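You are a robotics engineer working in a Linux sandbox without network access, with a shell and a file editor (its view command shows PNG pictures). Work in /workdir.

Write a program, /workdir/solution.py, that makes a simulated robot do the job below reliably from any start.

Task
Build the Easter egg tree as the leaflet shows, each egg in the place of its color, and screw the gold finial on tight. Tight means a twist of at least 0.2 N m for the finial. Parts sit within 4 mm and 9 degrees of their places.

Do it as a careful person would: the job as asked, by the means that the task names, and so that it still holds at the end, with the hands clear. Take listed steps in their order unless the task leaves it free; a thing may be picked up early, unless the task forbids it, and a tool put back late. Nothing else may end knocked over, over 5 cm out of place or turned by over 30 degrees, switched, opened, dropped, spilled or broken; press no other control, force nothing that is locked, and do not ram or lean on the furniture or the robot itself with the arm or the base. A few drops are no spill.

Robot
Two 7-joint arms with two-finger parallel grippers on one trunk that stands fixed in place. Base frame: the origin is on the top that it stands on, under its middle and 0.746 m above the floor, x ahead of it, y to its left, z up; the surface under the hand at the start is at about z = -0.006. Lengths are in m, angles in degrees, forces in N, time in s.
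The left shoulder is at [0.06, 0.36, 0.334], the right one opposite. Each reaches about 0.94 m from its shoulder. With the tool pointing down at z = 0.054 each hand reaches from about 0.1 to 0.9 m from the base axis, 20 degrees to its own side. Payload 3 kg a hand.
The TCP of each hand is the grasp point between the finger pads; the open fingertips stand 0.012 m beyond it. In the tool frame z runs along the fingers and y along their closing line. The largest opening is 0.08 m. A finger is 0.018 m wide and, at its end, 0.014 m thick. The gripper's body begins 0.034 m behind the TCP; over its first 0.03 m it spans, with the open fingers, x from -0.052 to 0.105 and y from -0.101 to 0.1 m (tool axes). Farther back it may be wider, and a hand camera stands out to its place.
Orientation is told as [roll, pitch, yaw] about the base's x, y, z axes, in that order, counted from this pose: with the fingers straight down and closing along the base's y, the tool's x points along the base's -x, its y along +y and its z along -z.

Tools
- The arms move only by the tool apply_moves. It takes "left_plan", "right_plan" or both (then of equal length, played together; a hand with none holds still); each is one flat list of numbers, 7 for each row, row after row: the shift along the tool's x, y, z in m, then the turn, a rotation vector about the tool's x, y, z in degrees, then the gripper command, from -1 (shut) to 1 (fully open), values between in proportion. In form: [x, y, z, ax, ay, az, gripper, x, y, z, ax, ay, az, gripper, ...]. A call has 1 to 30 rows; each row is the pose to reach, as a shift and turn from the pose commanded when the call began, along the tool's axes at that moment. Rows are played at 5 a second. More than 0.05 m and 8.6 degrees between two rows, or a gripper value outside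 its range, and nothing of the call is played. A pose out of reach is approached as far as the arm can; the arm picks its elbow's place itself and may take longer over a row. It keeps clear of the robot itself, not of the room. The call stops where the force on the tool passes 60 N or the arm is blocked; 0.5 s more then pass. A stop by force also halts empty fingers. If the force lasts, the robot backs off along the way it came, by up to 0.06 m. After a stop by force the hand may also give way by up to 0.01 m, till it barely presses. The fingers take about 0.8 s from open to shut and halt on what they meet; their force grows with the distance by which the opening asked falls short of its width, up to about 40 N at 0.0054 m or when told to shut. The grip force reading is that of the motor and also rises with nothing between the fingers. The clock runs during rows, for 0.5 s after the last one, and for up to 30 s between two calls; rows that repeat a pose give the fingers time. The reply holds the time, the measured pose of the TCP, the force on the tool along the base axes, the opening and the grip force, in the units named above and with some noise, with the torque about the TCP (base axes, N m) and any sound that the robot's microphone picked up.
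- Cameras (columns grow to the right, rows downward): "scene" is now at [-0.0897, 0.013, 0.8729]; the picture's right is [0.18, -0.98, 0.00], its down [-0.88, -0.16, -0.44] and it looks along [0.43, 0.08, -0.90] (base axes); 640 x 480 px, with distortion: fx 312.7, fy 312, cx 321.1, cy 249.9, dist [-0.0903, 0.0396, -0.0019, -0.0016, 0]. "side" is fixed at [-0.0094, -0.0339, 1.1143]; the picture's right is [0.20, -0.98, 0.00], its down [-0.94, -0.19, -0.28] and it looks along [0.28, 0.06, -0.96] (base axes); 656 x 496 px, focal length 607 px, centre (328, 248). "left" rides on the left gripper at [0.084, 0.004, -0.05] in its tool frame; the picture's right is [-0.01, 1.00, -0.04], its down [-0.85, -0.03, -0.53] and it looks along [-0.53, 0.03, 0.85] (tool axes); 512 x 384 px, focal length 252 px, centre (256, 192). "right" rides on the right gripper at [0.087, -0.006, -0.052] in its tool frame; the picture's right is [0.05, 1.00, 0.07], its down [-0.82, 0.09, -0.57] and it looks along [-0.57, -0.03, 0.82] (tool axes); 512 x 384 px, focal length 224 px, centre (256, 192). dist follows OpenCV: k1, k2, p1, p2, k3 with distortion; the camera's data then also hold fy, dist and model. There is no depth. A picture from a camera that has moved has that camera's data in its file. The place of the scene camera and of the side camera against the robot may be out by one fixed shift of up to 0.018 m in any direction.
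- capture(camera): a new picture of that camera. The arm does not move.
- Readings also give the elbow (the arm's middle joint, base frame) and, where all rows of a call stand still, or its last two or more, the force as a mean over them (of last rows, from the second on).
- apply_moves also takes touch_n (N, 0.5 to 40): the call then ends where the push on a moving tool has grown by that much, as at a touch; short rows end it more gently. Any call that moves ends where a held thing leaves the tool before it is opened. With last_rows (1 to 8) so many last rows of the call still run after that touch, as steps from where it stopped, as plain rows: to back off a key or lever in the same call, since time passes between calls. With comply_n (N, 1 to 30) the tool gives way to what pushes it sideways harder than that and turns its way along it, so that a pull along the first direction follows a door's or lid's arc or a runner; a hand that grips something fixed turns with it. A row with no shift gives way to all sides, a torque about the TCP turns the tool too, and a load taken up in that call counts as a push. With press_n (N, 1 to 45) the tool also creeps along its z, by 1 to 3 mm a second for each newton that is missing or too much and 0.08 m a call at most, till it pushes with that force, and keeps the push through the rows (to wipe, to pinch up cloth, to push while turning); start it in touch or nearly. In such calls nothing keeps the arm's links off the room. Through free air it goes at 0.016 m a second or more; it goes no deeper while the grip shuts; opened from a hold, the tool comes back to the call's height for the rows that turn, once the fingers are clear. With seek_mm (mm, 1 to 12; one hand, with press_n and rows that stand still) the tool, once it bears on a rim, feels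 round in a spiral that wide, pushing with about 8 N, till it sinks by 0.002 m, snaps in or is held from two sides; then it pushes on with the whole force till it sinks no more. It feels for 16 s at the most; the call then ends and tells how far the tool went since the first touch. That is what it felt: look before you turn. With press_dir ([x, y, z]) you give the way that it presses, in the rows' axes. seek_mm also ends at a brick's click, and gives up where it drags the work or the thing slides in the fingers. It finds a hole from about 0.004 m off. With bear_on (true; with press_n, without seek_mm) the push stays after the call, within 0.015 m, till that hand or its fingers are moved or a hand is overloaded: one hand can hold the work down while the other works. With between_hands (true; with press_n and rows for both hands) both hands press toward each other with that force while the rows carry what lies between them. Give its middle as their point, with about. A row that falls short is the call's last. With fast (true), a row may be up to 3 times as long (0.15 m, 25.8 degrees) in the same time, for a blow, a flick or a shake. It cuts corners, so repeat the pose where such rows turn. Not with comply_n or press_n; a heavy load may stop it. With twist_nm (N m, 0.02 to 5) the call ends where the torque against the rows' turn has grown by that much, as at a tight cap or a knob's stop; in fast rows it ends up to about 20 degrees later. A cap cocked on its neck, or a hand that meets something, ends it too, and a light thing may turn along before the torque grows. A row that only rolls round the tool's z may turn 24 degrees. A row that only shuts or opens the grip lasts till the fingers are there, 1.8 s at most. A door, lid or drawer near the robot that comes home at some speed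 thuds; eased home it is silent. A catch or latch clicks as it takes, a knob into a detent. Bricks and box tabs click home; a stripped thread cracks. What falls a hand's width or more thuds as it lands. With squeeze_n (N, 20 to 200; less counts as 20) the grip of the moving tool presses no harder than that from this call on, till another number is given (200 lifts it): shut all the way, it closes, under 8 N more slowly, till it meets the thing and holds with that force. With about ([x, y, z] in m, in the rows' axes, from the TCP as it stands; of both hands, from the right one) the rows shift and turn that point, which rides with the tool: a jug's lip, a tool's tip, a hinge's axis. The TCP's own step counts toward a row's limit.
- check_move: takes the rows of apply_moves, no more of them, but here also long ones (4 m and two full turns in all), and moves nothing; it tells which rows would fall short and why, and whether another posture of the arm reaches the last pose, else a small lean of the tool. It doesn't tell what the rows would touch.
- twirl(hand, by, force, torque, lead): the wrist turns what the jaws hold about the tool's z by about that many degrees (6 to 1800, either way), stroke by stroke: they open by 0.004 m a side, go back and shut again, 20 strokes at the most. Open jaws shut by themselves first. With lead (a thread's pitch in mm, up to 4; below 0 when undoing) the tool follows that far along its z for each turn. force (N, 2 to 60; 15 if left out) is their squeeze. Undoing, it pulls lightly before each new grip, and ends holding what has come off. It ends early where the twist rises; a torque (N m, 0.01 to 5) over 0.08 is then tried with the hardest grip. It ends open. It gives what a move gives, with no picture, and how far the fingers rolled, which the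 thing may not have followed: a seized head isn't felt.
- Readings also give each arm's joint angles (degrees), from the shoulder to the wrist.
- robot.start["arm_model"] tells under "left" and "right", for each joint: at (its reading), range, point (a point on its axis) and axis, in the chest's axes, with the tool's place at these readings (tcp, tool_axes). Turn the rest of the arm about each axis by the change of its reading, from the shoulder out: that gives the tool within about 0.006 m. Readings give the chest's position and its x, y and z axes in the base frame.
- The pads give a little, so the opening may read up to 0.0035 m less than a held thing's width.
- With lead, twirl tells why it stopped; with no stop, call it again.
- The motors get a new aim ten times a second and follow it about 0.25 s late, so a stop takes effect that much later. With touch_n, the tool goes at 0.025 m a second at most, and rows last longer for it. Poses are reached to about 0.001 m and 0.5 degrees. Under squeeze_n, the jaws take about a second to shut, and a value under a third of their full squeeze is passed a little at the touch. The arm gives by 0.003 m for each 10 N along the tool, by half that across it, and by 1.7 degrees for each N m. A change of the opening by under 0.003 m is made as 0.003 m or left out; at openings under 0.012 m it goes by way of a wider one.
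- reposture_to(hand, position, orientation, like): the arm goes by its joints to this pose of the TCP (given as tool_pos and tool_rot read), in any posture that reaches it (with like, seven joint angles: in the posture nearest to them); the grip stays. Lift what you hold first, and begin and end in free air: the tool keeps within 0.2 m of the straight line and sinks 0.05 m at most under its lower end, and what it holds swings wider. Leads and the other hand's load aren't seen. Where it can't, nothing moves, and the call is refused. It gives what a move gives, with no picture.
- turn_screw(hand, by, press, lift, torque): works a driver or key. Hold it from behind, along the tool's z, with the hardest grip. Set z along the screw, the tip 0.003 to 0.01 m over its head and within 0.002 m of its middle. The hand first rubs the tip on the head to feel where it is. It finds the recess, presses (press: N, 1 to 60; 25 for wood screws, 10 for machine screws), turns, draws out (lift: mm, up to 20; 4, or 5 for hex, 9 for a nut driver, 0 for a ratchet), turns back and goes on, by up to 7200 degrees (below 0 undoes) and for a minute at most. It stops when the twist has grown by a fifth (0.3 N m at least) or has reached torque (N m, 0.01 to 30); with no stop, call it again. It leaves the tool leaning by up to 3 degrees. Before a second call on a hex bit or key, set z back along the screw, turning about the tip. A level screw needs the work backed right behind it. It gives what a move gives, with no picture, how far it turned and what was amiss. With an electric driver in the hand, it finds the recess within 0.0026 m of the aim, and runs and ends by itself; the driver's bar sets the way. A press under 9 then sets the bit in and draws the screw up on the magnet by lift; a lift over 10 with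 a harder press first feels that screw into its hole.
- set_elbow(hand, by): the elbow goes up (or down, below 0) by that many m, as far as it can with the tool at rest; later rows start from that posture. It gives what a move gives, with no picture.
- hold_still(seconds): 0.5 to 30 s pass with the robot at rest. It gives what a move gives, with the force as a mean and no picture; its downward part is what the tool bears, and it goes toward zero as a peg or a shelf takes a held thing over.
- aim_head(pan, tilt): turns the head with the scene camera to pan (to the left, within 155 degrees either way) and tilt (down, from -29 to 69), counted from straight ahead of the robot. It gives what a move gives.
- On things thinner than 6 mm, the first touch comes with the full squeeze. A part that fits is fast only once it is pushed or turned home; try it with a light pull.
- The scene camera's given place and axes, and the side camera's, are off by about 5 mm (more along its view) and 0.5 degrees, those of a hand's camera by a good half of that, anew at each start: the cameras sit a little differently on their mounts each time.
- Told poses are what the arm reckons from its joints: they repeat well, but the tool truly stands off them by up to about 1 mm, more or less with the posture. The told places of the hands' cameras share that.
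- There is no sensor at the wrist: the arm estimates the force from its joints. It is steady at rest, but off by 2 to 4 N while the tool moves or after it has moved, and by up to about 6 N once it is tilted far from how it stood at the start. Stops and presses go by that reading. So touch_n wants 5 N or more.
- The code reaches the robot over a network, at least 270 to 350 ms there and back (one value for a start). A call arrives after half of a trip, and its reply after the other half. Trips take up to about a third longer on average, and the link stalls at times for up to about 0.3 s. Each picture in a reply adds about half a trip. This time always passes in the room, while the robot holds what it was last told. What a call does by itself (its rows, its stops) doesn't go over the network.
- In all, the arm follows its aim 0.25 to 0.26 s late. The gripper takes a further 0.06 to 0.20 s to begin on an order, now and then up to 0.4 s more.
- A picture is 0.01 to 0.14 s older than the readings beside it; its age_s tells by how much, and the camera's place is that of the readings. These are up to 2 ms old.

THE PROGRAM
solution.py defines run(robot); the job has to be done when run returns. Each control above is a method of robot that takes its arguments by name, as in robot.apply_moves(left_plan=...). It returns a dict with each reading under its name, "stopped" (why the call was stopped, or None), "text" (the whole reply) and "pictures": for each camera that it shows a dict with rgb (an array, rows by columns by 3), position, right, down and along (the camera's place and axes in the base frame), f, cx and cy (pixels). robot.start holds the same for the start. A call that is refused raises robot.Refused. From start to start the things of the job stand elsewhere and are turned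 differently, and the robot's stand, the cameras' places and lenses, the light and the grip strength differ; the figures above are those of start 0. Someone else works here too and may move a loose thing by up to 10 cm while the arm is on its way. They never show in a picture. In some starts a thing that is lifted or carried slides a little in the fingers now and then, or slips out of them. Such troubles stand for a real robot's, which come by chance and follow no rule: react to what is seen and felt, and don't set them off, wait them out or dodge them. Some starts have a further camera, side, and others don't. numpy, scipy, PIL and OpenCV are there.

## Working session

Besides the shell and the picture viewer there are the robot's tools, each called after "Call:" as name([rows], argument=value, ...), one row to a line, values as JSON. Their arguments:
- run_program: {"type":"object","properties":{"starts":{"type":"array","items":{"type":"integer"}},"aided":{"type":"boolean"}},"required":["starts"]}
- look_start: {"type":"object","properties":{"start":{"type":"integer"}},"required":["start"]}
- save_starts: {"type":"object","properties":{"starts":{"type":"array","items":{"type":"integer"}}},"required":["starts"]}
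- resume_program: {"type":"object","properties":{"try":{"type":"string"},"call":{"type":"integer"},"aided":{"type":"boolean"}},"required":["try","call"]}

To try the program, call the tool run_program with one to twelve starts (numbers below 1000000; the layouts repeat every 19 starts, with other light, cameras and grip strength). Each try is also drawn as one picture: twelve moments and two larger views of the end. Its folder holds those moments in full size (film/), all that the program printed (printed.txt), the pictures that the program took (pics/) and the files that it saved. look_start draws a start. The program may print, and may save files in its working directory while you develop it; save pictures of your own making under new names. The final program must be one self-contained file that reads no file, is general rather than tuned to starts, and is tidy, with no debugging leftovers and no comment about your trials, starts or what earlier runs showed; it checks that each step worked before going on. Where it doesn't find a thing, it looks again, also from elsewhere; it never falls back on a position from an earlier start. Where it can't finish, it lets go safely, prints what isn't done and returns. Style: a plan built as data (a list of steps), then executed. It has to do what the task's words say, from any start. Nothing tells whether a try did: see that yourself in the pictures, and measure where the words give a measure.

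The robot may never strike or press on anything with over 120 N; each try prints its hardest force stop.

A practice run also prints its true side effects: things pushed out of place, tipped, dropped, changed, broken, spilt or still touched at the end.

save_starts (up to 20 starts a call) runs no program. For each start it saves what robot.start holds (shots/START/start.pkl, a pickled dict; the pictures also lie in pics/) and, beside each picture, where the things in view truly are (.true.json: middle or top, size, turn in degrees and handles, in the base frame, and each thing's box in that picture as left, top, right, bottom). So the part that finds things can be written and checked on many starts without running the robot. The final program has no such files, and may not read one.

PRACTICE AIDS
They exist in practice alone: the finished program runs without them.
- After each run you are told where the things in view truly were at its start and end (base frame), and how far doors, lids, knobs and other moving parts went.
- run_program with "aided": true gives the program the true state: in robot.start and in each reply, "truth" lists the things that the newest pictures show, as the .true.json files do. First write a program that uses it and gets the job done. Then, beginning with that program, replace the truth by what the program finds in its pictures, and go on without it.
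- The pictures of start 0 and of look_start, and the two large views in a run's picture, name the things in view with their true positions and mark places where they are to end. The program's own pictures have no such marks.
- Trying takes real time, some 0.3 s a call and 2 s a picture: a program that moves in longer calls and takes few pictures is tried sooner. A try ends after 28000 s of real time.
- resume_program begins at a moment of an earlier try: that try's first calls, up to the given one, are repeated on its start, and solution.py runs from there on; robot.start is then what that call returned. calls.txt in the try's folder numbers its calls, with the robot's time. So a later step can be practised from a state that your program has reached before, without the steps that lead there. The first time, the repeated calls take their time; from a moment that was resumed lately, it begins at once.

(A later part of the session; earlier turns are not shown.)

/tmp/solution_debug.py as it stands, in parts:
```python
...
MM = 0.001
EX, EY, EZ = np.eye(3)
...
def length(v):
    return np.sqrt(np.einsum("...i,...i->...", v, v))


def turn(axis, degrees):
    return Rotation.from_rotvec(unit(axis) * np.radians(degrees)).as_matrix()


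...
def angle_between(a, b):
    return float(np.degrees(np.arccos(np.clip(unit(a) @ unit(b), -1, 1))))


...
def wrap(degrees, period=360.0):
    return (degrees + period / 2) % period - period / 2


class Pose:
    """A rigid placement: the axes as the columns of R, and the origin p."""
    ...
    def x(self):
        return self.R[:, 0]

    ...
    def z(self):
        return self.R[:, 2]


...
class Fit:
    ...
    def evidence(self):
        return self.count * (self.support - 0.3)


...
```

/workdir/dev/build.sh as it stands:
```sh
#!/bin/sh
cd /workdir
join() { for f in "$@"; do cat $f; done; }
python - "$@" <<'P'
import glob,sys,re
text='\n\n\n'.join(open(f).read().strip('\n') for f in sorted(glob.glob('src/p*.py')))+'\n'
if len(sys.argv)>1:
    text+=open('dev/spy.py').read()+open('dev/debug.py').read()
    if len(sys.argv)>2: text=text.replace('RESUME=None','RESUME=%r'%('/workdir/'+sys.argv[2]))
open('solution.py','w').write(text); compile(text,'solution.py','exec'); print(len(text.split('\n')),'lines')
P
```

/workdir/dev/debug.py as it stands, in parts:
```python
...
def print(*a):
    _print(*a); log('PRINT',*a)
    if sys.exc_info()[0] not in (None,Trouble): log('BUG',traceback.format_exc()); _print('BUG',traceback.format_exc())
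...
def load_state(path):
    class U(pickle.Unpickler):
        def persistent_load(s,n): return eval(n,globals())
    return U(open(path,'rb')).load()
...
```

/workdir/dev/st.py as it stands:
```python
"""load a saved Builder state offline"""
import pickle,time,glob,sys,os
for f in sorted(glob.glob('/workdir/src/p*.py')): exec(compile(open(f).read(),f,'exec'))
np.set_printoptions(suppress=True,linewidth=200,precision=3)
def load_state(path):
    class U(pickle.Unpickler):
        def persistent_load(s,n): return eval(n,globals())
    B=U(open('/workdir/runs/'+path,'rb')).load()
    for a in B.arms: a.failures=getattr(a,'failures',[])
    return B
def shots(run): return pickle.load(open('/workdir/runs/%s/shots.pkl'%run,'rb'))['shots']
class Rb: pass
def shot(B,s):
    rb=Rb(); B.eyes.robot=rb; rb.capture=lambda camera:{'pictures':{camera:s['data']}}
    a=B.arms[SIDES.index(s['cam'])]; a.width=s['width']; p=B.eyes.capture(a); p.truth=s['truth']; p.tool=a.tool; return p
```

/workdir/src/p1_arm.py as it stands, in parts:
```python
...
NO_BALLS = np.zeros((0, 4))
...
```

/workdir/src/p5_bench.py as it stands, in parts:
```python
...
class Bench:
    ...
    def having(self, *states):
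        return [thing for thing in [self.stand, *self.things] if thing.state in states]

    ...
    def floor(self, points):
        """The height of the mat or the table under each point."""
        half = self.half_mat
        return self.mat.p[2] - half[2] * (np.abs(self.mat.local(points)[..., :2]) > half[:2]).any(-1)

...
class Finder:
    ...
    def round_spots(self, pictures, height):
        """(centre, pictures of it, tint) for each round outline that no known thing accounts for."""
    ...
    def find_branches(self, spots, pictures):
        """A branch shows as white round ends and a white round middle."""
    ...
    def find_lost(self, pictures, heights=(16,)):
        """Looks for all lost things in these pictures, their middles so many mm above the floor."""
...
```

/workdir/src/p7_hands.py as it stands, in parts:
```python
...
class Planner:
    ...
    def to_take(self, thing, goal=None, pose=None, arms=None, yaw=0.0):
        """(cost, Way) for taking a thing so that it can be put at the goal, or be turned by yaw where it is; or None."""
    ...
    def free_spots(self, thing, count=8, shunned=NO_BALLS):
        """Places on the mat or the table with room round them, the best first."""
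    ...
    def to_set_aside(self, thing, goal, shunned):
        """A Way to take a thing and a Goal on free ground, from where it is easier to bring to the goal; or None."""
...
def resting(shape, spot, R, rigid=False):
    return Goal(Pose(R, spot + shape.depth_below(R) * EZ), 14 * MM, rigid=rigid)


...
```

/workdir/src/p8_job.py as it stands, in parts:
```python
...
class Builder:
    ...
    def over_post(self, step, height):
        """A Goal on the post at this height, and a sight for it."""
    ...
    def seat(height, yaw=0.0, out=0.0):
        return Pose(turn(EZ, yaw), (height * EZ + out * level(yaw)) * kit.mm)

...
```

```bash
cd /workdir && ls runs/049_start100 runs/049_start76 && grep -n "PRINT\|STEP" runs/049_start100/log.txt | tail -30; cat dev/spy.py dev/lg.sh; cat dev/fake.py | head -120
```

```text
runs/049_start100:
calls.txt
film
film.png
log.txt
pics
printed.txt
shots.pkl
solution.py
state_140.pkl
state_166.pkl
state_177.pkl
state_200.pkl
state_226.pkl
state_238.pkl
state_268.pkl
state_292.pkl
state_307.pkl
state_332.pkl
state_369.pkl
state_399.pkl
state_66.pkl

runs/049_start76:
calls.txt
film
film.png
log.txt
pics
printed.txt
shots.pkl
solution.py
state_114.pkl
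state_124.pkl
state_148.pkl
state_175.pkl
state_187.pkl
state_218.pkl
state_60.pkl
state_86.pkl
111:==== STEP clear the ground round the stand call 66
243:==== STEP thread on the longest branch call 140
291:==== STEP straighten the longest branch call 166
310:==== STEP thread a bead on the longest branch call 177
356:==== STEP thread on the long branch call 200
400:==== STEP straighten the long branch call 226
420:==== STEP thread a bead on the long branch call 238
466:==== STEP thread on the short branch call 268
510:==== STEP straighten the short branch call 292
535:==== STEP thread a bead on the short branch call 307
580:==== STEP thread on the shortest branch call 332
641:==== STEP straighten the shortest branch call 369
662:PRINT To straighten the shortest branch: the shortest branch is still askew.
695:==== STEP thread a bead on the shortest branch call 399
1168:PRINT To thread a bead on the shortest branch: the part does not come to stand so that it can be taken.
1633:PRINT To thread a bead on the shortest branch: the part does not come to stand so that it can be taken.
2097:PRINT To thread a bead on the shortest branch: the part does not come to stand so that it can be taken.
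2560:PRINT To thread a bead on the shortest branch: the part does not come to stand so that it can be taken.
2563:PRINT Not done: thread a bead on the shortest branch; screw the finial on tight; set the blue egg on the longest branch; set the pink egg on the longest branch; set the green egg on the long branch; set the yellow egg on the long branch; set the pink egg on the short branch; set the blue egg on the short branch; set the yellow egg on the shortest branch; set the green egg on the shortest branch; look the tree over
2572:PRINT wall 2899 robot 1400 calls 895 rss 553

import pickle,time
LOGF=open('log.txt','w',buffering=1)
def log(*a): LOGF.write(' '.join(map(str,a))+'\n')
class Spy:
    def __init__(s,r): s.r=r; s.start=r.start; s.Refused=r.Refused; s.truth=r.start.get('truth') or []; s.n=0; s.shots=[]; s.last=r.start; s.tag=''; s.wall=0
    def __getattr__(s,name):
        def f(**k):
            t0=time.time()
            try: r=getattr(s.r,name)(**k)
            except s.Refused as e: log('REFUSED',name,e,{a:(np.round(b,3).tolist() if not isinstance(b,str) else b) for a,b in k.items()}); raise
            s.wall+=time.time()-t0; s.n+=1
            if r.get('truth'): s.truth=r['truth']
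            side=k.get('hand') or ('left' if 'left_plan' in k else 'right')
            if name=='reposture_to' and r['stopped']: log('WANTED',np.round(k['like']))
            if name=='capture':
                c=k['camera']; s.shots.append(dict(tag=s.tag,n=s.n,cam=c,data=r['pictures'][c],width=s.last.get(c+'_grip_width'),truth=r.get('truth'))); log(s.n,'capture',c,'#%d'%(len(s.shots)-1))
            elif 't' in r:
                s.last=r
                log(s.n,r['t'],name[:5],side[0],r[side+'_tool_pos'],r[side+'_tool_rot'],'F',r[side+'_contact_force'],r[side+'_wrist_torque'][2],'w',r[side+'_grip_width'],np.round(r[side+'_joint angles']).astype(int).tolist() if name[0]=='r' else '',['touch' if 'changed by as much' in l else l[:150] for l in r['text'].split('\n') if not l.startswith(('left_','right_','chest','head','t:','left joints','right joints','stops so'))] or '')
            else: log(s.n,name,r['text'][:200])
            return r
        return f
#!/bin/sh
# usage: lg.sh run from_call to_call  (all lines between)
awk -v a=$2 -v b=$3 '/^[0-9]+ /{n=$1} n>=a && n<=b' runs/$1*/log.txt | sed 's/, /,/g' | cut -c1-${4:-200}
"""Kinematic dry run of the whole plan with an all-knowing finder."""
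from dev.st import *
import json,builtins,traceback
START=pickle.load(open('/workdir/shots/0/start.pkl','rb'))
class Refused(Exception): pass
class Fake:
    Refused=Refused
    def __init__(s,start):
        s.start=start; s.L={k:Linkage(start,k) for k in SIDES}; s.q={k:np.radians(start[k+'_joint angles']) for k in SIDES}; s.w={k:0.08 for k in SIDES}; s.n=0; s.expect=0.03; s.short=0
    def reply(s):
        s.n+=1; r=dict(stopped=None,text='')
        for k in SIDES:
            T=s.L[k].tool(s.q[k]); r.update({k+'_tool_pos':T.p,k+'_tool_rot':Rotation.from_matrix(T.R@DOWN).as_euler('xyz',degrees=True),k+'_joint angles':np.degrees(s.q[k]),k+'_grip_width':s.w[k],k+'_contact_force':[0,0,0],k+'_wrist_torque':[0,0,0]})
        return r
    def reposture_to(s,hand,position,orientation,like): s.q[hand]=np.radians(like); return s.reply()
    def apply_moves(s,**k):
        side='left' if 'left_plan' in k else 'right'; L=s.L[side]; T=L.tool(s.q[side])
        for row in np.reshape(k[side+'_plan'],(-1,7)):
            q,ok=L.follow(s.q[side][None],T.nudged(np.r_[row[:3],np.radians(row[3:6])]))
            if not ok[0] or L.slack(q)[0]<0: s.short+=1
            s.q[side]=q[0]; s.w[side]=(row[6]+1)*0.04 or s.expect
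        return s.reply()
class Pic:
    def __init__(s,p): s.pose=p
class Oracle(Finder):
    def fit(s,thing,pictures,spread,guess=None,pivot=None): return Fit(thing.pose,0.8,None,100)
    def in_hand(s,*a): return True
    def check_neighbours(s,*a): pass
    def recognise(s,*a,**k): return Fit(s.goal.pose,0.8,None,100)
def layout(B,rng,kit,plan):
    bench=B.bench; mm=kit.mm; things=bench.things
    slots=list(rng.permutation([-0.06,0.005,0.07,0.135])-0.008)
    robot=Obstacles(balls=[TRUNK]+[a.linkage.column for a in B.arms])
    for t in things:
        if t.kind=='branch': t.pose=bench.mat@Pose(turn(EZ,90+rng.uniform(-7,7)),(slots.pop(),0.246*kit.scale,17*mm)); t.state='loose'
    for t in things:
        if t.kind!='branch': scatter(B,rng,t,(-0.115,rng.uniform(-0.105,0.105)) if t.kind=='bead' else (-0.1,-0.2) if t.kind=='finial' else (rng.choice([0.023,0.102]),rng.uniform(-0.374,-0.182)),0.13 if rng.random()<0.75 else 0.45,1 if t.kind=='finial' else 0.2 if t.kind=='egg' else 0.03,True)
def scatter(B,rng,t,at,far,tip,local=False):
    bench=B.bench; robot=Obstacles(balls=[TRUNK]+[a.linkage.column for a in B.arms])
    if not local: at=bench.mat.local(at)[:2]
    for _ in range(500):
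        xy=at+level(rng.uniform(0,360))[:2]*far*rng.random()**0.7
        if not(-0.27<xy[0]<0.22 and abs(xy[1])<0.46): continue
        p=bench.mat((*xy,0)); p[2]=bench.floor(p)
        R=turn(EZ,rng.uniform(0,360))@turn(EY,(100 if t.kind=='egg' else 90)*(rng.random()<tip)); pose=resting(t.shape,p,R).pose; b=placed(pose,t.shape.balls)
        if ((bench.furniture()+robot+Obstacles(balls=[bench.balls([t])])).gap(b[:,:3])-b[:,3]).min()>0.003 and (bench.ground().gap(b[:,:3])-b[:,3]).min()>-0.003: t.pose,t.state=pose,'loose'; return
def dry(seed,verbose=False):
    rng=np.random.default_rng(seed); robot=Fake(START); B=Builder(robot); kit=Kit(rng.uniform(0.94,1.0))
    mat=Pose(turn(EZ,rng.uniform(*MATS[3])),[rng.uniform(*MATS[k]) for k in range(3)])
    bench=B.bench=B.eyes.bench=Bench(kit,mat); bench.surveyed=True; B.finder=B.eyes.finder=Oracle(bench,NO_BALLS)
    bench.sheet=bench.sheet.shifted(mat.R@(rng.uniform(-0.01,0.01),rng.uniform(-0.03,0.03),0))
    for a in B.arms: a.surroundings=bench.obstacles; robot.q[a.side]=a.rest; a.parked=True
    for a in B.arms: a.read(robot.reply()); a.aim=a.tool
    B.eyes.capture=lambda arm:Pic(arm.tool@arm.mount)
    col=lambda h:0.2*level(h)[:2]
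    B.plan=make_plan(kit,[(0,[col(-150),col(-20)]),(90,[col(140),col(50)]),(0,[col(-20),col(-150)]),(90,[col(50),col(140)])])
    bench.things=list(dict.fromkeys(t for s in B.plan for t in s.parts)); layout(B,rng,kit,B.plan)
    B.planner=Planner(bench,B.arms); H=B.handler=Handler(B.eyes,B.planner); notes=[]; stats=dict(aside=0,worst=[])
    Screwing.tighten=lambda s:True
    def confirm(step,pictures=(),old=B.confirm): step.thing.pose=B.place(step); return old(step,pictures)
    B.confirm=confirm
    old_take=B.planner.to_take
    def to_take(*a,**k):
        t=time.time(); r=old_take(*a,**k)
        if verbose: builtins.print('   to_take',a[0].name,len(a),r and round(r[0],1),'%.1f'%(time.time()-t))
        if r and 'arms' in k and (k.get('yaw') or a[0].name=='longest branch' or not stats.get('held')): robot.expect=r[1].width; stats.setdefault('turn' if k.get('yaw') else 'held',[]).append(round(float(r[0]),1))
        if r: r[1].cost=r[0]
        return r
    B.planner.to_take=to_take
    def take(thing,way,*a,old=H.take,**k): robot.expect=way.width; stats['worst']+=[(thing.kind[0],round(float(way.cost),1))]*int(way.cost>6); return old(thing,way,*a,**k)
    def put_down(goal,old=H.put_down):
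        B.finder.goal=goal; stats['aside']+=1
        if verbose: builtins.print('  aside',H.thing.name,goal.pose.p,goal.rigid)
        return old(goal)
    H.take,H.put_down=take,put_down
    def grope(s):
        t=time.time(); r=GROPE(s); stats.setdefault('grope',[]).append((r and len(r),round(time.time()-t))); return r
    Route.by_groping=grope
    globals_=Builder.attempt.__globals__; globals_['print']=lambda *a:(notes.append(' '.join(map(str,a))),sys.exc_info()[0] in (None,Trouble) or traceback.print_exc()); B.TRIES=2
    t0=time.time(); moved=rng.integers(1,22)
    for k,step in enumerate(B.plan):
        if verbose: builtins.print(step.text,'%.0f'%(time.time()-t0))
        if k==moved:
            t=rng.choice([t for t in bench.having('loose') if t.kind!='branch']); scatter(B,rng,t,t.pose.p,0.1,0.7 if t.kind!='bead' else 0.2)
        if step.action is Builder.straighten: step.on.thing.pose=step.on.thing.pose@Pose(turn(EZ,rng.choice([-1,1])*rng.uniform(3,12)))
        if not B.attempt(step):
            notes.append(str([(t.name,np.round(bench.stand.pose.local(t.pose.p),3).tolist(),round(heading(t.pose.z)),t.upright) for t in step.parts if t.state!='built']))
            if step.vital: break
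    B.finish()
    builtins.print(seed,'%.0fs'%(time.time()-t0),'calls',robot.n,'short',robot.short,stats,list(dict.fromkeys(n[:170] for n in notes if 'is built' not in n and 'Not done' not in n)),flush=True)
    return B
GROPE=Route.by_groping
MATS=[(0.32,0.40),(-0.02,0.11),(-0.008,0.012),(-8,8)]
if __name__=='__main__':
    if len(sys.argv)==2: dry(int(sys.argv[1]),True)
    else:
        for s in range(int(sys.argv[1]),int(sys.argv[2])): dry(s)
```

```bash
cd /workdir && sed -n 641,790p runs/049_start100/log.txt | sed 's/, /,/g' | cut -c1-190
```

```text
==== STEP straighten the shortest branch call 369
  to_take shortest branch  (1.22,'right',[398.3,80.3,159.8],'tilt 40') 0.1s
370 612.4 apply r [0.3289,0.0589,0.2216] [0.1,-19.0,17.2] F [-0.1,1.1,-0.1] 0.14 w 0.0308  
371 614.4 repos r [0.4153,0.071,0.2579] [-9.8,6.5,9.8] F [-0.4,-0.1,-0.9] -0.04 w 0.0308 [42,13,10,112,-6,67,44] 
372 616.2 repos r [0.432,0.0904,0.2161] [-0.2,39.9,16.4] F [0.3,0.4,-0.7] -0.09 w 0.0308 [37,36,9,84,13,96,27] 
373 capture right #94
    fit shortest branch sup 0.64 n 215 d [-0.7,-0.5,0.5] 0.1
374 619.8 apply r [0.397,0.0796,0.1747] [-0.2,39.9,16.4] F [2.9,0.6,-0.3] -0.07 w 0.0308  
375 621.2 apply r [0.3972,0.0795,0.1604] [-0.2,39.9,16.4] F [2.7,-0.4,0.9] -0.11 w 0.0308  
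376 622.2 apply r [0.3984,0.0794,0.1605] [-0.2,39.9,15.9] F [1.4,0.1,0.3] -0.11 w 0.0308  
377 623.2 apply r [0.3968,0.0808,0.1594] [0.4,40.1,16.6] F [1.5,0.8,-1.8] -0.08 w 0.0308  
378 625.3 apply r [0.3972,0.0806,0.16] [0.4,40.0,16.6] F [3.5,0.3,-0.8] -0.11 w 0.0167  
379 626.7 apply r [0.3985,0.077,0.1601] [0.3,40.0,9.2] F [2.4,0.9,-1.3] -0.2 w 0.0167  
380 627.9 apply r [0.3981,0.0771,0.1599] [0.3,40.0,9.3] F [0.6,0.5,-1.5] -0.08 w 0.0308  
381 629.7 apply r [0.4327,0.0827,0.2165] [0.3,39.9,9.2] F [1.4,0.7,-1.6] -0.19 w 0.0308  
382 capture right #95
    fit shortest branch sup 0.72 n 216 d [-1.2,0.4,0.3] 8.7
    fit shortest branch sup 0.72 n 216 d [-1.2,0.4,0.3] 3.8
    fit shortest branch sup 0.72 n 216 d [-1.2,0.4,0.3] 1.3
    fit shortest branch sup 0.72 n 216 d [-1.2,0.4,0.3] 6.3
  sits shortest branch True
PRINT To straighten the shortest branch: the shortest branch is still askew.
383 632.5 repos r [0.4191,0.0589,0.2603] [20.0,8.5,54.2] F [0.0,2.4,-1.6] -0.05 w 0.0308 [37,12,7,114,18,68,-17] 
384 634.6 repos r [0.398,0.0053,0.297] [-0.1,-15.8,96.5] F [-0.6,1.6,-1.3] -0.06 w 0.0308 [37,-10,8,138,20,44,-66] 
385 capture right #96
386 638.0 repos r [0.3381,0.0097,0.2967] [0.1,-15.7,46.3] F [0.8,1.4,-0.7] -0.01 w 0.0308 [44,-19,9,149,2,34,6] 
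387 capture right #97
388 641.9 repos r [0.3055,0.0973,0.2966] [-0.1,-15.8,-33.3] F [-0.3,-0.9,-0.3] 0.08 w 0.0308 [36,-1,31,125,-17,60,109] 
389 capture right #98
    fit stand sup 0.76 n 398 d [-0.5,0.1,0.5] 0.0
    fit longest branch sup 0.82 n 390 d [-0.1,-0.4,0.3] 8.9
    fit longest branch sup 0.82 n 389 d [-0.1,-0.4,0.3] 0.9
    fit longest branch sup 0.82 n 389 d [-0.1,-0.4,0.3] 7.0
    fit longest branch sup 0.82 n 388 d [-0.1,-0.4,0.3] 0.1
    fit long branch sup 0.75 n 462 d [0.5,-0.2,-0.5] 0.1
    fit short branch sup 0.73 n 352 d [0.2,0.1,0.0] 0.5
    fit shortest branch sup 0.65 n 392 d [-0.3,0.1,-0.3] 0.9
  to_take shortest branch  (1.27,'right',[347.2,67.4,160.0],'tilt -20') 0.1s
390 644.0 apply r [0.3056,0.0973,0.2966] [-0.1,-15.8,-33.3] F [-0.2,-0.8,-0.3] 0.08 w 0.0308  
391 645.9 repos r [0.3292,0.063,0.2254] [-0.2,-20.0,12.8] F [-0.2,2.1,0.8] 0.08 w 0.0308 [48,-3,11,143,-30,29,71] 
392 capture right #99
    fit shortest branch sup 0.62 n 142 d [0.4,0.3,-0.1] 0.1
393 649.6 apply r [0.3482,0.0677,0.1743] [-0.2,-20.0,12.6] F [-0.8,1.5,0.1] 0.04 w 0.0308  
394 651.0 apply r [0.3475,0.0677,0.16] [-0.3,-20.0,12.6] F [-0.7,0.4,-0.3] 0.11 w 0.0308  
395 653.1 apply r [0.3476,0.0676,0.16] [-0.2,-20.0,12.6] F [-0.8,0.3,-0.2] 0.12 w 0.0164  
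396 654.0 apply r [0.3473,0.0689,0.1601] [-0.2,-20.0,10.1] F [-0.5,0.4,-0.1] 0.06 w 0.0164  
397 655.3 apply r [0.3472,0.0689,0.16] [-0.2,-20.0,10.1] F [-0.4,0.5,-0.4] 0.06 w 0.0304  
398 657.1 apply r [0.3287,0.0656,0.2253] [-0.2,-20.0,10.1] F [0.0,2.1,-0.4] 0.15 w 0.0304  
399 capture right #100
    fit shortest branch sup 0.61 n 141 d [-0.0,0.5,-0.6] 4.9
    fit shortest branch sup 0.61 n 142 d [-0.0,0.5,-0.6] 0.3
    fit shortest branch sup 0.61 n 142 d [-0.1,0.5,-0.6] 5.1
  sits shortest branch True
==== done straighten the shortest branch 44s 
==== STEP thread a bead on the shortest branch call 399
  to_take bead  None 0.0s
  to_take bead  (3.27,'left',[186.5,-88.8,13.9],'tilt 15') 0.2s
  to_take bead  (3.27,'left',[186.5,-88.8,13.9],'tilt 15') 0.2s
  to_take bead ghost (1.32,'left',[269.7,-199.7,18.1],'tilt 0') 0.4s
  to_take bead  None 0.4s
  to_take bead ghost (2.04,'right',[140.0,148.0,10.7],'tilt -10') 0.5s
  to_take bead  None 0.3s
  to_take bead ghost (1.6,'right',[426.9,-121.6,18.1],'tilt 0') 0.1s
  to_take bead  None 0.3s
  to_take bead ghost (2.02,'left',[166.8,-90.5,10.7],'tilt 0') 0.3s
  to_take bead  None 0.3s
  to_take bead ghost (1.75,'right',[349.2,-236.0,18.1],'tilt 10') 0.3s
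  to_take bead  None 0.3s
  to_take bead ghost (2.57,'right',[292.0,406.6,21.6],'tilt -20') 1.3s
  to_take bead  None 0.4s
  to_take bead ghost (2.05,'right',[362.7,-355.3,10.7],'tilt 10') 0.5s
  to_take bead  None 0.4s
  to_take bead ghost (1.91,'left',[366.5,415.0,18.1],'tilt 10') 0.6s
  to_take bead  None 0.4s
  to_take bead ghost None 2.5s
  to_take bead ghost None 2.1s
  to_take bead ghost None 1.6s
  to_take bead ghost None 2.5s
  to_take bead ghost None 1.7s
  to_take bead ghost None 1.9s
  to_take bead ghost None 1.6s
  to_take bead ghost None 2.2s
  to_take bead ghost None 2.3s
  to_take bead ghost None 1.9s
  to_take bead ghost None 2.3s
  to_take bead ghost None 2.3s
  to_take bead ghost None 2.1s
  to_take bead ghost None 0.2s
  to_take bead ghost None 2.2s
  to_take bead ghost None 1.9s
  to_take bead ghost None 0.3s
  to_take bead ghost None 1.9s
  to_take bead ghost None 2.0s
  to_take bead ghost None 2.2s
  to_take bead ghost None 2.1s
  to_take bead ghost None 2.2s
  to_take bead ghost None 2.1s
  to_take bead ghost None 2.1s
  to_take green egg  (1.11,'right',[179.2,-163.0,13.9],'tilt 40') 0.5s
  to_take green egg ghost (0.62,'right',[253.1,-186.5,21.3],'tilt 40') 0.6s
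  to_take green egg  (1.71,'left',[179.2,-163.0,13.9],'tilt 0') 3.9s
400 688.7 apply l [0.4358,0.413,0.3342] [0.0,0.0,8.2] F [-0.8,0.2,-0.2] -0.08 w 0.0432  
401 690.8 repos r [0.4509,-0.1396,0.2871] [-8.4,-10.7,6.1] F [-1.0,2.3,0.2] -0.08 w 0.0304 [27,-16,6,145,-15,46,37] 
402 692.6 repos r [0.437,-0.3211,0.3348] [-0.1,0.0,6.0] F [-0.1,0.8,-0.1] -0.13 w 0.0304 [6,-30,0,148,0,62,0] 
403 695.3 repos l [0.4965,0.2233,0.275] [6.6,13.8,-61.4] F [-0.5,-0.2,0.4] 0.08 w 0.0432 [2,-8,19,136,-13,59,-33] 
404 697.1 repos l [0.4224,-0.0291,0.2114] [-4.8,13.4,-135.6] F [-0.1,-0.6,0.2] -0.04 w 0.0432 [11,12,40,124,-26,56,-68] 
405 698.8 repos l [0.1793,-0.1621,0.0834] [-0.2,0.3,180.0] F [0.7,0.0,-0.4] 0.09 w 0.0432 [23,38,52,126,-49,40,-70] 
406 capture left #101
    fit bead sup 0.40 n 84 d [0.1,-0.6,1.6] 0.4
    fit green egg sup 0.77 n 101 d [0.2,0.4,-0.0] 0.0
    fit green egg sup 0.76 n 101 d [0.2,0.4,-0.0] 0.0
407 703.2 apply l [0.1791,-0.1624,0.0283] [0.1,0.1,-179.9] F [-0.4,1.0,1.6] 0.19 w 0.0432  
408 704.6 apply l [0.1794,-0.1628,0.0142] [0.1,0.1,-179.9] F [-0.7,0.2,2.0] 0.06 w 0.0432  
409 capture left #102
    fit bead sup 0.38 n 125 d [0.1,-0.6,1.0] 0.1
    fit green egg sup 0.52 n 166 d [-0.2,0.1,-0.1] 0.0
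    fit green egg sup 0.52 n 166 d [-0.2,0.1,-0.1] 0.0
410 706.1 apply l [0.1794,-0.1626,0.0132] [0.1,0.1,-179.9] F [-0.1,-0.4,1.4] 0.15 w 0.0432  
411 707.1 apply l [0.1794,-0.1624,0.0143] [0.1,0.1,-179.9] F [-1.1,-0.3,1.0] 0.05 w 0.0432  
412 709.2 apply l [0.179,-0.1624,0.0142] [0.1,-0.4,179.9] F [-0.8,-0.4,1.1] 0.18 w 0.0283  
413 711.1 apply l [0.1799,-0.1626,0.0827] [0.0,0.1,179.9] F [-0.3,-0.8,0.0] 0.06 w 0.0283  
414 713.6 repos l [0.2083,-0.1606,0.0561] [-2.0,4.3,-98.3] F [-0.5,-0.9,0.5] 0.14 w 0.0283 [43,32,29,124,-28,36,-5] 
415 716.2 repos l [0.253,-0.1863,0.0864] [0.0,-0.4,-15.3] F [-1.1,0.3,0.6] 0.13 w 0.0283 [62,28,8,121,-8,32,60] 
416 capture left #103
    in hand True sup 0.84/0.84 d [0.0,0.1,-0.1] [0.0,-0.4,-0.0] ERR [-0.5,-0.4,0.4] tilt 0/0 0.2s
  seat [253.3,-186.6,21.6] goal [253.1,-186.5,18.0]
417 718.6 apply l [0.2536,-0.1869,0.0355] [-0.1,-0.4,-14.9] F [0.2,-0.5,1.3] -0.02 w 0.0283  
418 719.6 apply l [0.2536,-0.1868,0.0358] [-0.1,-0.4,-14.8] F [0.3,-0.5,1.2] -0.02 w 0.0283  
419 720.6 apply l [0.2524,-0.1858,0.0358] [-0.1,-0.4,-15.4] F [0.6,-0.5,1.2] -0.02 w 0.0283  
420 723.5 apply l [0.2527,-0.1862,0.0216] [0.0,-0.4,-15.3] F [1.0,0.0,1.9] 0.09 w 0.0283  ['touch']
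421 724.9 apply l [0.2527,-0.186,0.0217] [0.5,-0.2,-15.3] F [-0.1,-0.3,1.7] 0.04 w 0.0283  ['touch']
422 726.3 apply l [0.2527,-0.1862,0.0216] [0.5,-0.2,-15.3] F [-0.1,-0.3,1.6] 0.03 w 0.0434  
423 728.2 apply l [0.2523,-0.1856,0.0821] [0.3,-0.4,-15.3] F [0.1,-0.7,0.5] 0.03 w 0.0434  
424 capture left #104
  to_take bead  None 0.0s
  to_take bead  (3.03,'left',[186.5,-88.8,13.9],'tilt 15') 0.2s
  to_take bead  (3.03,'left',[186.5,-88.8,13.9],'tilt 15') 0.2s
  to_take bead ghost (1.63,'left',[171.8,-135.2,10.7],'tilt 0') 0.1s
  to_take bead  None 0.7s
  to_take bead ghost (1.86,'left',[332.7,-222.8,18.1],'tilt -10') 0.2s
  to_take bead  None 0.7s
  to_take bead ghost (2.24,'right',[140.0,148.0,10.7],'tilt -10') 0.5s
  to_take bead  None 0.7s
  to_take bead ghost (1.82,'left',[426.9,-121.6,18.1],'tilt -10') 0.1s
  to_take bead  None 0.7s
  to_take bead ghost (1.08,'left',[309.4,-149.9,18.1],'tilt 0') 0.1s
  to_take bead  None 0.7s
  to_take bead ghost (2.4,'left',[292.0,406.6,18.1],'tilt -10') 1.6s
  to_take bead  None 0.7s
  to_take bead ghost (2.24,'right',[362.7,-355.3,10.7],'tilt -10') 0.7s
```

```bash
cd /workdir && cat > dev/t1.py <<'E'
from dev.st import *
B=load_state('049_start100/state_399.pkl')
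for a in B.arms: a.bite=a.width
bench=B.bench
bead=[t for t in bench.having('loose') if t.kind=='bead'][0]
print(bench.kit.scale, bead.pose.p, bead.pose.z, bench.mat.p, bench.floor(bead.pose.p))
step=[s for s in B.plan if not s.done][0]; print(step.text)
height = max(step.seat.p[2], bench.kit.stand.top - 28 * MM)
goal,_=B.over_post(step,height)
rng=np.random.default_rng(0)
for k in range(10):
    spot=B.planner.free_spots(bead)[k%8]
    tilt=[90,97,83,101][k%4]
    R=turn(EZ,rng.uniform(0,360))@turn(EY,tilt)
    bead.pose=resting(bead.shape,spot,R).pose
    t=time.time(); r=B.planner.to_set_aside(bead,goal,NO_BALLS)
    print(spot,tilt,r and (r[0].arm.side,r[1].rigid,r[1].pose.p,'tilt %.0f'%np.degrees(np.arcsin(r[0].path[-1].x[2]))),'%.1f'%(time.time()-t),flush=True)
E
OMP_NUM_THREADS=1 python -m dev.t1
```

```text
0.9275894155835572 [ 0.191 -0.091  0.009] [-0.861  0.472 -0.191] [0.34  0.07  0.003] -0.004300106606076196
thread a bead on the shortest branch
[ 0.27  -0.2    0.003] 90 ('left', True, array([ 0.27 , -0.2  ,  0.017]), 'tilt 5') 12.1
[ 0.349 -0.236  0.003] 97 ('left', False, array([0.292, 0.407, 0.016]), 'tilt -20') 15.4
[ 0.427 -0.122  0.003] 83 ('right', False, array([ 0.285, -0.198,  0.016]), 'tilt 40') 1.9
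[ 0.425 -0.243  0.003] 101 ('right', True, array([ 0.349, -0.236,  0.017]), 'tilt -5') 59.7
[ 0.323 -0.133  0.003] 90 ('left', True, array([ 0.285, -0.198,  0.017]), 'tilt -5') 4.8
[0.366 0.415 0.003] 97 ('left', False, array([0.366, 0.415, 0.016]), 'tilt -20') 3.3
[0.423 0.316 0.003] 83 ('left', True, array([ 0.285, -0.198,  0.017]), 'tilt 10') 6.0
[0.276 0.284 0.003] 101 ('right', True, array([0.292, 0.407, 0.017]), 'tilt -20') 45.0
[ 0.285 -0.198  0.003] 90 ('left', True, array([ 0.285, -0.198,  0.017]), 'tilt 0') 11.1
[ 0.349 -0.236  0.003] 97 ('right', False, array([ 0.285, -0.198,  0.016]), 'tilt 50') 2.2
```

```bash
cd /workdir && cat > dev/t1.py <<'E'
from dev.st import *
B=load_state('049_start100/state_399.pkl')
for a in B.arms: a.bite=a.width
bench=B.bench
bead=[t for t in bench.having('loose') if t.kind=='bead'][0]
step=[s for s in B.plan if not s.done][0]; print(step.text)
height = max(step.seat.p[2], bench.kit.stand.top - 28 * MM)
goal,_=B.over_post(step,height)
rng=np.random.default_rng(int(sys.argv[1]))
for k in range(6):
    spot=B.planner.free_spots(bead)[rng.integers(8)]
    tilt=[90,93,87,90][k%4]
    R=turn(EZ,rng.uniform(0,360))@turn(EY,tilt)
    bead.pose=resting(bead.shape,spot,R).pose
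    for j in range(4):
        t=time.time(); r=B.planner.to_set_aside(bead,goal,NO_BALLS)
        print(k,j,bead.pose.p,tilt,r and (r[0].arm.side,r[1].rigid,r[1].pose.p,'tilt %.0f'%np.degrees(np.arcsin(r[0].path[-1].x[2])), B.planner.to_take(bead,r[1])[0]),'%.1f'%(time.time()-t),flush=True)
        if not r or not r[1].rigid: break
        bead.pose=r[1].pose
E
(OMP_NUM_THREADS=1 python -m dev.t1 1 > /tmp/a1.txt &  OMP_NUM_THREADS=1 python -m dev.t1 2 > /tmp/a2.txt; wait); cat /tmp/a1.txt /tmp/a2.txt
```

```text
thread a bead on the shortest branch
0 0 [0.292 0.407 0.017] 90 ('left', False, array([0.292, 0.407, 0.016]), 'tilt 50', np.float64(3.866245869300477)) 5.0
1 0 [0.289 0.301 0.017] 93 ('left', True, array([ 0.285, -0.198,  0.017]), 'tilt 30', np.float64(5.66830862271702)) 5.8
1 1 [ 0.285 -0.198  0.017] 93 ('right', False, array([ 0.285, -0.198,  0.016]), 'tilt 50', np.float64(6.01627466421746)) 2.8
2 0 [0.366 0.415 0.017] 87 ('left', False, array([0.366, 0.415, 0.016]), 'tilt 55', np.float64(2.577306260903242)) 5.6
3 0 [0.274 0.299 0.017] 90 ('left', True, array([ 0.285, -0.198,  0.017]), 'tilt 10', np.float64(6.201564327386965)) 14.0
3 1 [ 0.285 -0.198  0.017] 90 ('right', False, array([ 0.285, -0.198,  0.016]), 'tilt -25', np.float64(7.478836813586183)) 2.3
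4 0 [ 0.427 -0.122  0.017] 90 ('left', True, array([ 0.285, -0.198,  0.017]), 'tilt -5', np.float64(3.3591990049591525)) 6.2
4 1 [ 0.285 -0.198  0.017] 90 ('right', False, array([ 0.285, -0.198,  0.016]), 'tilt 50', np.float64(6.951285191121331)) 2.4
5 0 [0.366 0.415 0.017] 93 ('left', False, array([0.366, 0.415, 0.016]), 'tilt -20', np.float64(7.355650701727865)) 4.2
thread a bead on the shortest branch
0 0 [ 0.241 -0.082  0.017] 90 ('right', False, array([ 0.285, -0.198,  0.016]), 'tilt -25', np.float64(7.605379856485039)) 2.5
1 0 [ 0.349 -0.236  0.017] 93 ('left', True, array([ 0.285, -0.198,  0.017]), 'tilt -15', np.float64(2.8301050128875582)) 20.6
1 1 [ 0.285 -0.198  0.017] 93 ('right', False, array([ 0.285, -0.198,  0.016]), 'tilt -30', np.float64(7.760521997994255)) 2.2
2 0 [ 0.323 -0.133  0.017] 87 ('left', True, array([ 0.285, -0.198,  0.017]), 'tilt 0', np.float64(2.4461179712933028)) 9.1
2 1 [ 0.285 -0.198  0.017] 87 ('right', False, array([ 0.285, -0.198,  0.016]), 'tilt -25', np.float64(6.6372533271593745)) 2.0
3 0 [ 0.285 -0.198  0.017] 90 ('left', True, array([ 0.285, -0.198,  0.017]), 'tilt 0', np.float64(1.3490209195901666)) 12.4
3 1 [ 0.285 -0.198  0.017] 90 ('right', False, array([ 0.285, -0.198,  0.016]), 'tilt 45', np.float64(6.350156130599015)) 2.7
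4 0 [ 0.241 -0.082  0.017] 90 ('left', True, array([ 0.285, -0.198,  0.017]), 'tilt 0', np.float64(4.452216159491973)) 12.0
4 1 [ 0.285 -0.198  0.017] 90 ('right', False, array([ 0.285, -0.198,  0.016]), 'tilt 45', np.float64(5.7781723816996715)) 2.8
5 0 [ 0.349 -0.236  0.017] 93 ('right', True, array([ 0.349, -0.236,  0.017]), 'tilt 15', np.float64(2.8681898830916177)) 20.0
5 1 [ 0.349 -0.236  0.017] 93 ('right', False, array([ 0.285, -0.198,  0.016]), 'tilt 50', np.float64(5.600277718072779)) 2.4
```

```bash
cd /workdir && cat > dev/t2.py <<'E'
from dev.st import *
def true_of(t,truth):
    c=t.pose((0,0,(t.shape.top-t.shape.foot)/2)); U=[u for u in truth if t.kind in u['name'] and (t.kind in('bead','stand') or u['name'].split()[0]==t.name.split()[0])]
    if not U: return None
    u=min(U,key=lambda u:length(c-u['centre'])); return np.round((c-u['centre'])*1000,1),round(angle_between(t.pose.z,EZ)),u['tilt']
for run in sys.argv[1:]:
    first=min(glob.glob('/workdir/runs/%s/state_*'%run),key=lambda p:int(p.split('_')[-1][:-4])); n=int(first.split('_')[-1][:-4])
    B=load_state(first.split('runs/')[1]); S=[s for s in shots(run) if s['n']<=n and s['cam']!='scene']
    pics=[shot(B,s) for s in S]
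    truth={}
    for s in S:
        for u in s['truth'] or []: truth[u['name'],tuple(np.round(np.array(u['centre'])*50))]=u
    for t in B.bench.things: t.state='lost'; t.pose=None
    t0=time.time(); ok=B.finder.find_lost(pics)
    print(run,ok,len(pics),'%.0fs'%(time.time()-t0))
    for t in B.bench.things:
        e=t.pose and true_of(t,list(truth.values()))
        if t.state!='loose' or (e and (length(e[0])>2 or abs(wrap(e[1]-e[2],180))>8)): print('   ',t.name,t.state,t.pose and t.pose.p,e)
E
(OMP_NUM_THREADS=1 python -m dev.t2 049_start100 049_start76 049_start99 049_start101 040_start62 040_start64 040_start65 > /tmp/a1.txt &  OMP_NUM_THREADS=1 python -m dev.t2 049_start102 049_start103 048_start77 048_start78 048_start79 039_start57 039_start58 > /tmp/a2.txt; wait); cat /tmp/a1.txt /tmp/a2.txt
```

```text
049_start100 True 26 11s
049_start76 True 25 12s
049_start99 True 26 12s
049_start101 True 26 12s
040_start62 True 26 12s
    long branch loose [0.43  0.318 0.017] (array([ 0.9, -0.3, -1.9]), 1, 0)
040_start64 True 26 12s
    bead loose [0.168 0.046 0.009] (array([-1.3,  0.9,  0.2]), 0, 9)
    shortest branch loose [0.412 0.218 0.019] (array([ -0.1,   0.1, -10.2]), 179, 0)
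040_start65 True 51 14s
049_start102 True 25 12s
    yellow egg loose [ 0.335 -0.263  0.019] (array([0.9, 0.4, 1.9]), 0, 0)
049_start103 True 26 12s
048_start77 True 26 12s
048_start78 True 26 12s
048_start79 True 26 11s
039_start57 True 26 11s
039_start58 True 26 12s
```

```bash
cd /workdir && grep -n "shortest branch" runs/040_start64/log.txt | head -8 | cut -c1-200; cat > dev/t3.py <<'E'
from dev.st import *
for run in sys.argv[1:]:
    first=min(glob.glob('/workdir/runs/%s/state_*'%run),key=lambda p:int(p.split('_')[-1][:-4])); n=int(first.split('_')[-1][:-4])
    B=load_state(first.split('runs/')[1]); S=[s for s in shots(run) if s['n']<=n and s['cam']!='scene']
    pics=[shot(B,s) for s in S]
    for t in B.bench.things: t.state='lost'; t.pose=None
    old=B.finder.fit; rec={}
    def f(thing,*a,**k):
        r=old(thing,*a,**k); rec.setdefault((thing.name,r.pose.z[2]>0),[]).append(r); return r
    B.finder.fit=f
    B.finder.find_branches(B.finder.round_spots(pics,16),pics)
    print(run,[(k[0][:-7],int(k[1]),round(float(b.evidence())),round(float(b.support),2),b.count) for k,v in rec.items() for b in [max(v,key=Fit.evidence)]],flush=True)
E
(OMP_NUM_THREADS=1 python -m dev.t3 049_start100 049_start76 049_start99 049_start101 040_start62 040_start64 040_start65 > /tmp/a1.txt &  OMP_NUM_THREADS=1 python -m dev.t3 049_start102 049_start103 048_start77 048_start78 048_start79 039_start57 039_start58 > /tmp/a2.txt; wait); cat /tmp/a1.txt /tmp/a2.txt
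```

```text
88:    fit shortest branch sup 0.34 n 573 d [0.3, 1.0, -0.7] 3.7
89:    fit shortest branch sup 0.34 n 541 d [-0.3, 1.2, 0.2] 2.5
90:    fit shortest branch sup 0.80 n 580 d [0.5, 0.0, 1.0] 0.6
91:    fit shortest branch sup 0.80 n 576 d [0.5, 0.0, 1.0] 0.7
92:    fit shortest branch sup 0.80 n 581 d [0.4, -1.2, 1.0] 0.6
93:    fit shortest branch sup 0.80 n 576 d [0.4, -1.2, 1.0] 0.7
94:    fit shortest branch sup 0.80 n 581 d [0.4, -1.2, 1.0] 0.6
95:    fit shortest branch sup 0.80 n 576 d [0.4, -1.2, 1.0] 0.7
049_start100 [('longest', 1, 460, 0.83, 872), ('longest', 0, 449, 0.81, 880), ('long', 1, 419, 0.85, 767), ('long', 0, 415, 0.84, 764), ('short', 1, 324, 0.78, 679), ('short', 0, 315, 0.76, 686), ('shortest', 1, 322, 0.83, 611), ('shortest', 0, 321, 0.83, 607)]
049_start76 [('longest', 1, 522, 0.83, 979), ('longest', 0, 513, 0.82, 980), ('long', 1, 404, 0.81, 788), ('long', 0, 392, 0.8, 791), ('short', 1, 226, 0.77, 485), ('short', 0, 216, 0.75, 479), ('shortest', 1, 334, 0.8, 666), ('shortest', 0, 324, 0.8, 655)]
049_start99 [('longest', 1, 456, 0.77, 963), ('longest', 0, 446, 0.76, 959), ('long', 1, 424, 0.77, 897), ('long', 0, 413, 0.76, 895), ('short', 1, 282, 0.71, 684), ('short', 0, 272, 0.7, 675), ('shortest', 1, 319, 0.73, 740), ('shortest', 0, 309, 0.72, 731)]
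049_start101 [('longest', 1, 469, 0.75, 1045), ('longest', 0, 462, 0.74, 1049), ('long', 1, 358, 0.81, 699), ('long', 0, 355, 0.8, 708), ('short', 1, 268, 0.74, 610), ('short', 0, 261, 0.72, 616), ('shortest', 1, 275, 0.78, 579), ('shortest', 0, 272, 0.77, 575)]
040_start62 [('longest', 1, 536, 0.85, 973), ('longest', 0, 527, 0.84, 973), ('long', 1, 387, 0.84, 722), ('long', 0, 384, 0.83, 730), ('short', 1, 325, 0.76, 707), ('short', 0, 314, 0.74, 717), ('shortest', 1, 308, 0.81, 605), ('shortest', 0, 306, 0.81, 604)]
040_start64 [('longest', 1, 477, 0.76, 1045), ('longest', 0, 476, 0.76, 1039), ('long', 1, 380, 0.82, 738), ('long', 0, 380, 0.82, 737), ('short', 1, 251, 0.78, 522), ('short', 0, 249, 0.78, 522), ('shortest', 1, 290, 0.8, 584), ('shortest', 0, 290, 0.8, 579)]
040_start65 [('longest', 1, 545, 0.78, 1140), ('longest', 0, 532, 0.77, 1135), ('long', 1, 508, 0.78, 1068), ('long', 0, 497, 0.77, 1063), ('short', 1, 389, 0.77, 826), ('short', 0, 375, 0.75, 830), ('shortest', 1, 378, 0.75, 844), ('shortest', 0, 368, 0.74, 834)]
049_start102 [('longest', 1, 394, 0.71, 965), ('longest', 0, 380, 0.69, 983), ('long', 1, 379, 0.75, 847), ('long', 0, 369, 0.73, 855), ('short', 1, 264, 0.72, 622), ('short', 0, 249, 0.71, 612), ('shortest', 1, 315, 0.74, 712), ('shortest', 0, 303, 0.73, 704)]
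049_start103 [('longest', 1, 465, 0.78, 972), ('longest', 0, 448, 0.76, 971), ('long', 1, 451, 0.8, 894), ('long', 0, 432, 0.78, 894), ('short', 1, 324, 0.76, 697), ('short', 0, 305, 0.74, 692), ('shortest', 1, 328, 0.77, 698), ('shortest', 0, 313, 0.75, 695)]
048_start77 [('longest', 1, 441, 0.79, 903), ('longest', 0, 433, 0.78, 900), ('long', 1, 364, 0.76, 794), ('long', 0, 355, 0.75, 794), ('short', 1, 202, 0.7, 508), ('short', 0, 189, 0.67, 506), ('shortest', 1, 300, 0.78, 621), ('shortest', 0, 295, 0.78, 618)]
048_start78 [('longest', 1, 361, 0.66, 999), ('longest', 0, 344, 0.64, 1002), ('long', 1, 363, 0.74, 817), ('long', 0, 354, 0.73, 820), ('short', 1, 274, 0.71, 660), ('short', 0, 260, 0.7, 645), ('shortest', 1, 243, 0.69, 628), ('shortest', 0, 236, 0.68, 624)]
048_start79 [('longest', 1, 460, 0.79, 931), ('longest', 0, 453, 0.79, 923), ('long', 1, 452, 0.8, 895), ('long', 0, 440, 0.79, 899), ('short', 1, 268, 0.77, 568), ('short', 0, 262, 0.77, 562), ('shortest', 1, 328, 0.76, 711), ('shortest', 0, 320, 0.75, 705)]
039_start57 [('longest', 1, 453, 0.8, 899), ('longest', 0, 441, 0.8, 889), ('long', 1, 409, 0.79, 839), ('long', 0, 404, 0.78, 844), ('short', 1, 316, 0.8, 636), ('short', 0, 309, 0.78, 638), ('shortest', 1, 380, 0.79, 770), ('shortest', 0, 369, 0.78, 762)]
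039_start58 [('longest', 1, 468, 0.81, 924), ('longest', 0, 460, 0.8, 920), ('long', 1, 349, 0.8, 697), ('long', 0, 345, 0.79, 701), ('short', 1, 276, 0.72, 663), ('short', 0, 266, 0.71, 649), ('shortest', 1, 269, 0.77, 575), ('shortest', 0, 265, 0.76, 579)]
```

```bash
cd /workdir && cat > dev/e_tmp.py <<'E'
from dev.ed import sub
sub('''        """A branch shows as white round ends and a white round middle."""''','''        """A branch shows as white round ends and a white round middle. Its pegs are faint; in doubt they point up."""''')
sub('''            found = max(fits, key=Fit.evidence, default=None)
''','''            found = max(fits, key=lambda one: one.evidence() + 3 * one.pose.z[2], default=None)
''')
E
python -m dev.e_tmp; cat > dev/t4.py <<'E'
from dev.st import *
B=load_state('049_start76/state_218.pkl')
for a in B.arms: a.bite=a.width
bench=B.bench
step=[s for s in B.plan if not s.done][0]; print(step.text, bench.stand.pose.p)
br=step.parts[0]
goal,_=B.over_post(step,step.seat.p[2])
br.pose=Pose(turn(EZ,-95.8),(0.298,0.164,0.0069)); br.state='loose'
print([(t.name,t.pose.p) for t in bench.having('loose')])
t=time.time(); r=B.planner.to_take(br,goal); print(r and r[0],time.time()-t)
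t=time.time(); r=B.planner.to_take(br); print(r and (r[0],r[1].width,r[1].path[-1].p),time.time()-t)
t=time.time(); r=B.planner.to_set_aside(br,goal,NO_BALLS); print(r and (r[0].width,r[0].path[-1].p,r[1].pose.p),time.time()-t)
E
(OMP_NUM_THREADS=1 python -m dev.t4 > /tmp/a1.txt 2>&1 &  OMP_NUM_THREADS=1 python -m dev.t2 040_start64 > /tmp/a2.txt; wait); cat /tmp/a1.txt /tmp/a2.txt
```

```text
thread on the short branch [0.399 0.081 0.002]
[('bead', array([0.217, 0.259, 0.016])), ('bead', array([0.17 , 0.17 , 0.009])), ('short branch', array([0.298, 0.164, 0.007])), ('shortest branch', array([0.421, 0.334, 0.019])), ('finial', array([ 0.225, -0.057,  0.018])), ('blue egg', array([ 0.436, -0.224,  0.018])), ('blue egg', array([ 0.36 , -0.131,  0.019])), ('pink egg', array([ 0.271, -0.152,  0.019])), ('pink egg', array([ 0.58 , -0.345,  0.01 ])), ('green egg', array([ 0.522, -0.203,  0.018])), ('green egg', array([ 0.446, -0.297,  0.018])), ('yellow egg', array([0.269, 0.019, 0.019])), ('yellow egg', array([ 0.348, -0.3  ,  0.018]))]
None 0.027878522872924805
(np.float64(9.573751985186513), np.float64(0.005932879283453707), array([0.306, 0.24 , 0.025])) 0.2526850700378418
(np.float64(0.005932879283453707), array([0.306, 0.24 , 0.025]), array([ 0.274, -0.243,  0.007])) 0.3858642578125
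040_start64 True 26 11s
    bead loose [0.168 0.046 0.009] (array([-1.3,  0.9,  0.2]), 0, 9)
```

```bash
cd /workdir && sed -i 's/a.failures=getattr(a,.failures.,\[\])/a.failures=getattr(a,"failures",[]); a.bite=getattr(a,"bite",a.width)/' dev/st.py dev/debug.py && dev/build.sh debug && grep -n "^ASKEW" solution.py; (OMP_NUM_THREADS=1 timeout 550 python -m dev.fake 200 203 > /tmp/a1.txt 2>&1 &  OMP_NUM_THREADS=1 timeout 550 python -m dev.fake 203 206 > /tmp/a2.txt 2>&1; wait); cat /tmp/a1.txt /tmp/a2.txt
```

```text
2551 lines
2521:ASKEW=False
200 101s calls 387 short 0 {'aside': 2, 'worst': [('f', 6.8), ('e', 6.1)], 'turn': [1.8, 1.2, 1.8, 0.9], 'held': [3.2], 'grope': [(5, 1), (7, 0)]} []
201 123s calls 463 short 0 {'aside': 6, 'worst': [('e', 6.3)], 'turn': [1.8, 1.2, 1.8, 1.3], 'held': [5.1], 'grope': [(3, 0)]} []
202 83s calls 432 short 0 {'aside': 6, 'worst': [('b', 7.3)], 'turn': [1.8, 1.2, 2.1, 1.0], 'held': [4.6], 'grope': [(5, 0)]} []
203 121s calls 430 short 0 {'aside': 5, 'worst': [('f', 7.4), ('e', 8.7)], 'turn': [1.6, 1.2, 1.7, 1.4], 'grope': [(4, 1)], 'held': [3.7]} []
204 79s calls 409 short 0 {'aside': 3, 'worst': [('e', 6.8)], 'grope': [(4, 1)], 'turn': [1.8, 1.2, 1.6, 1.2], 'held': [3.7]} []
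205 106s calls 401 short 0 {'aside': 3, 'worst': [('e', 9.7), ('f', 7.8)], 'turn': [1.6, 1.8, 1.6, 1.4], 'grope': [(2, 0), (4, 0)], 'held': [3.8]} []
```

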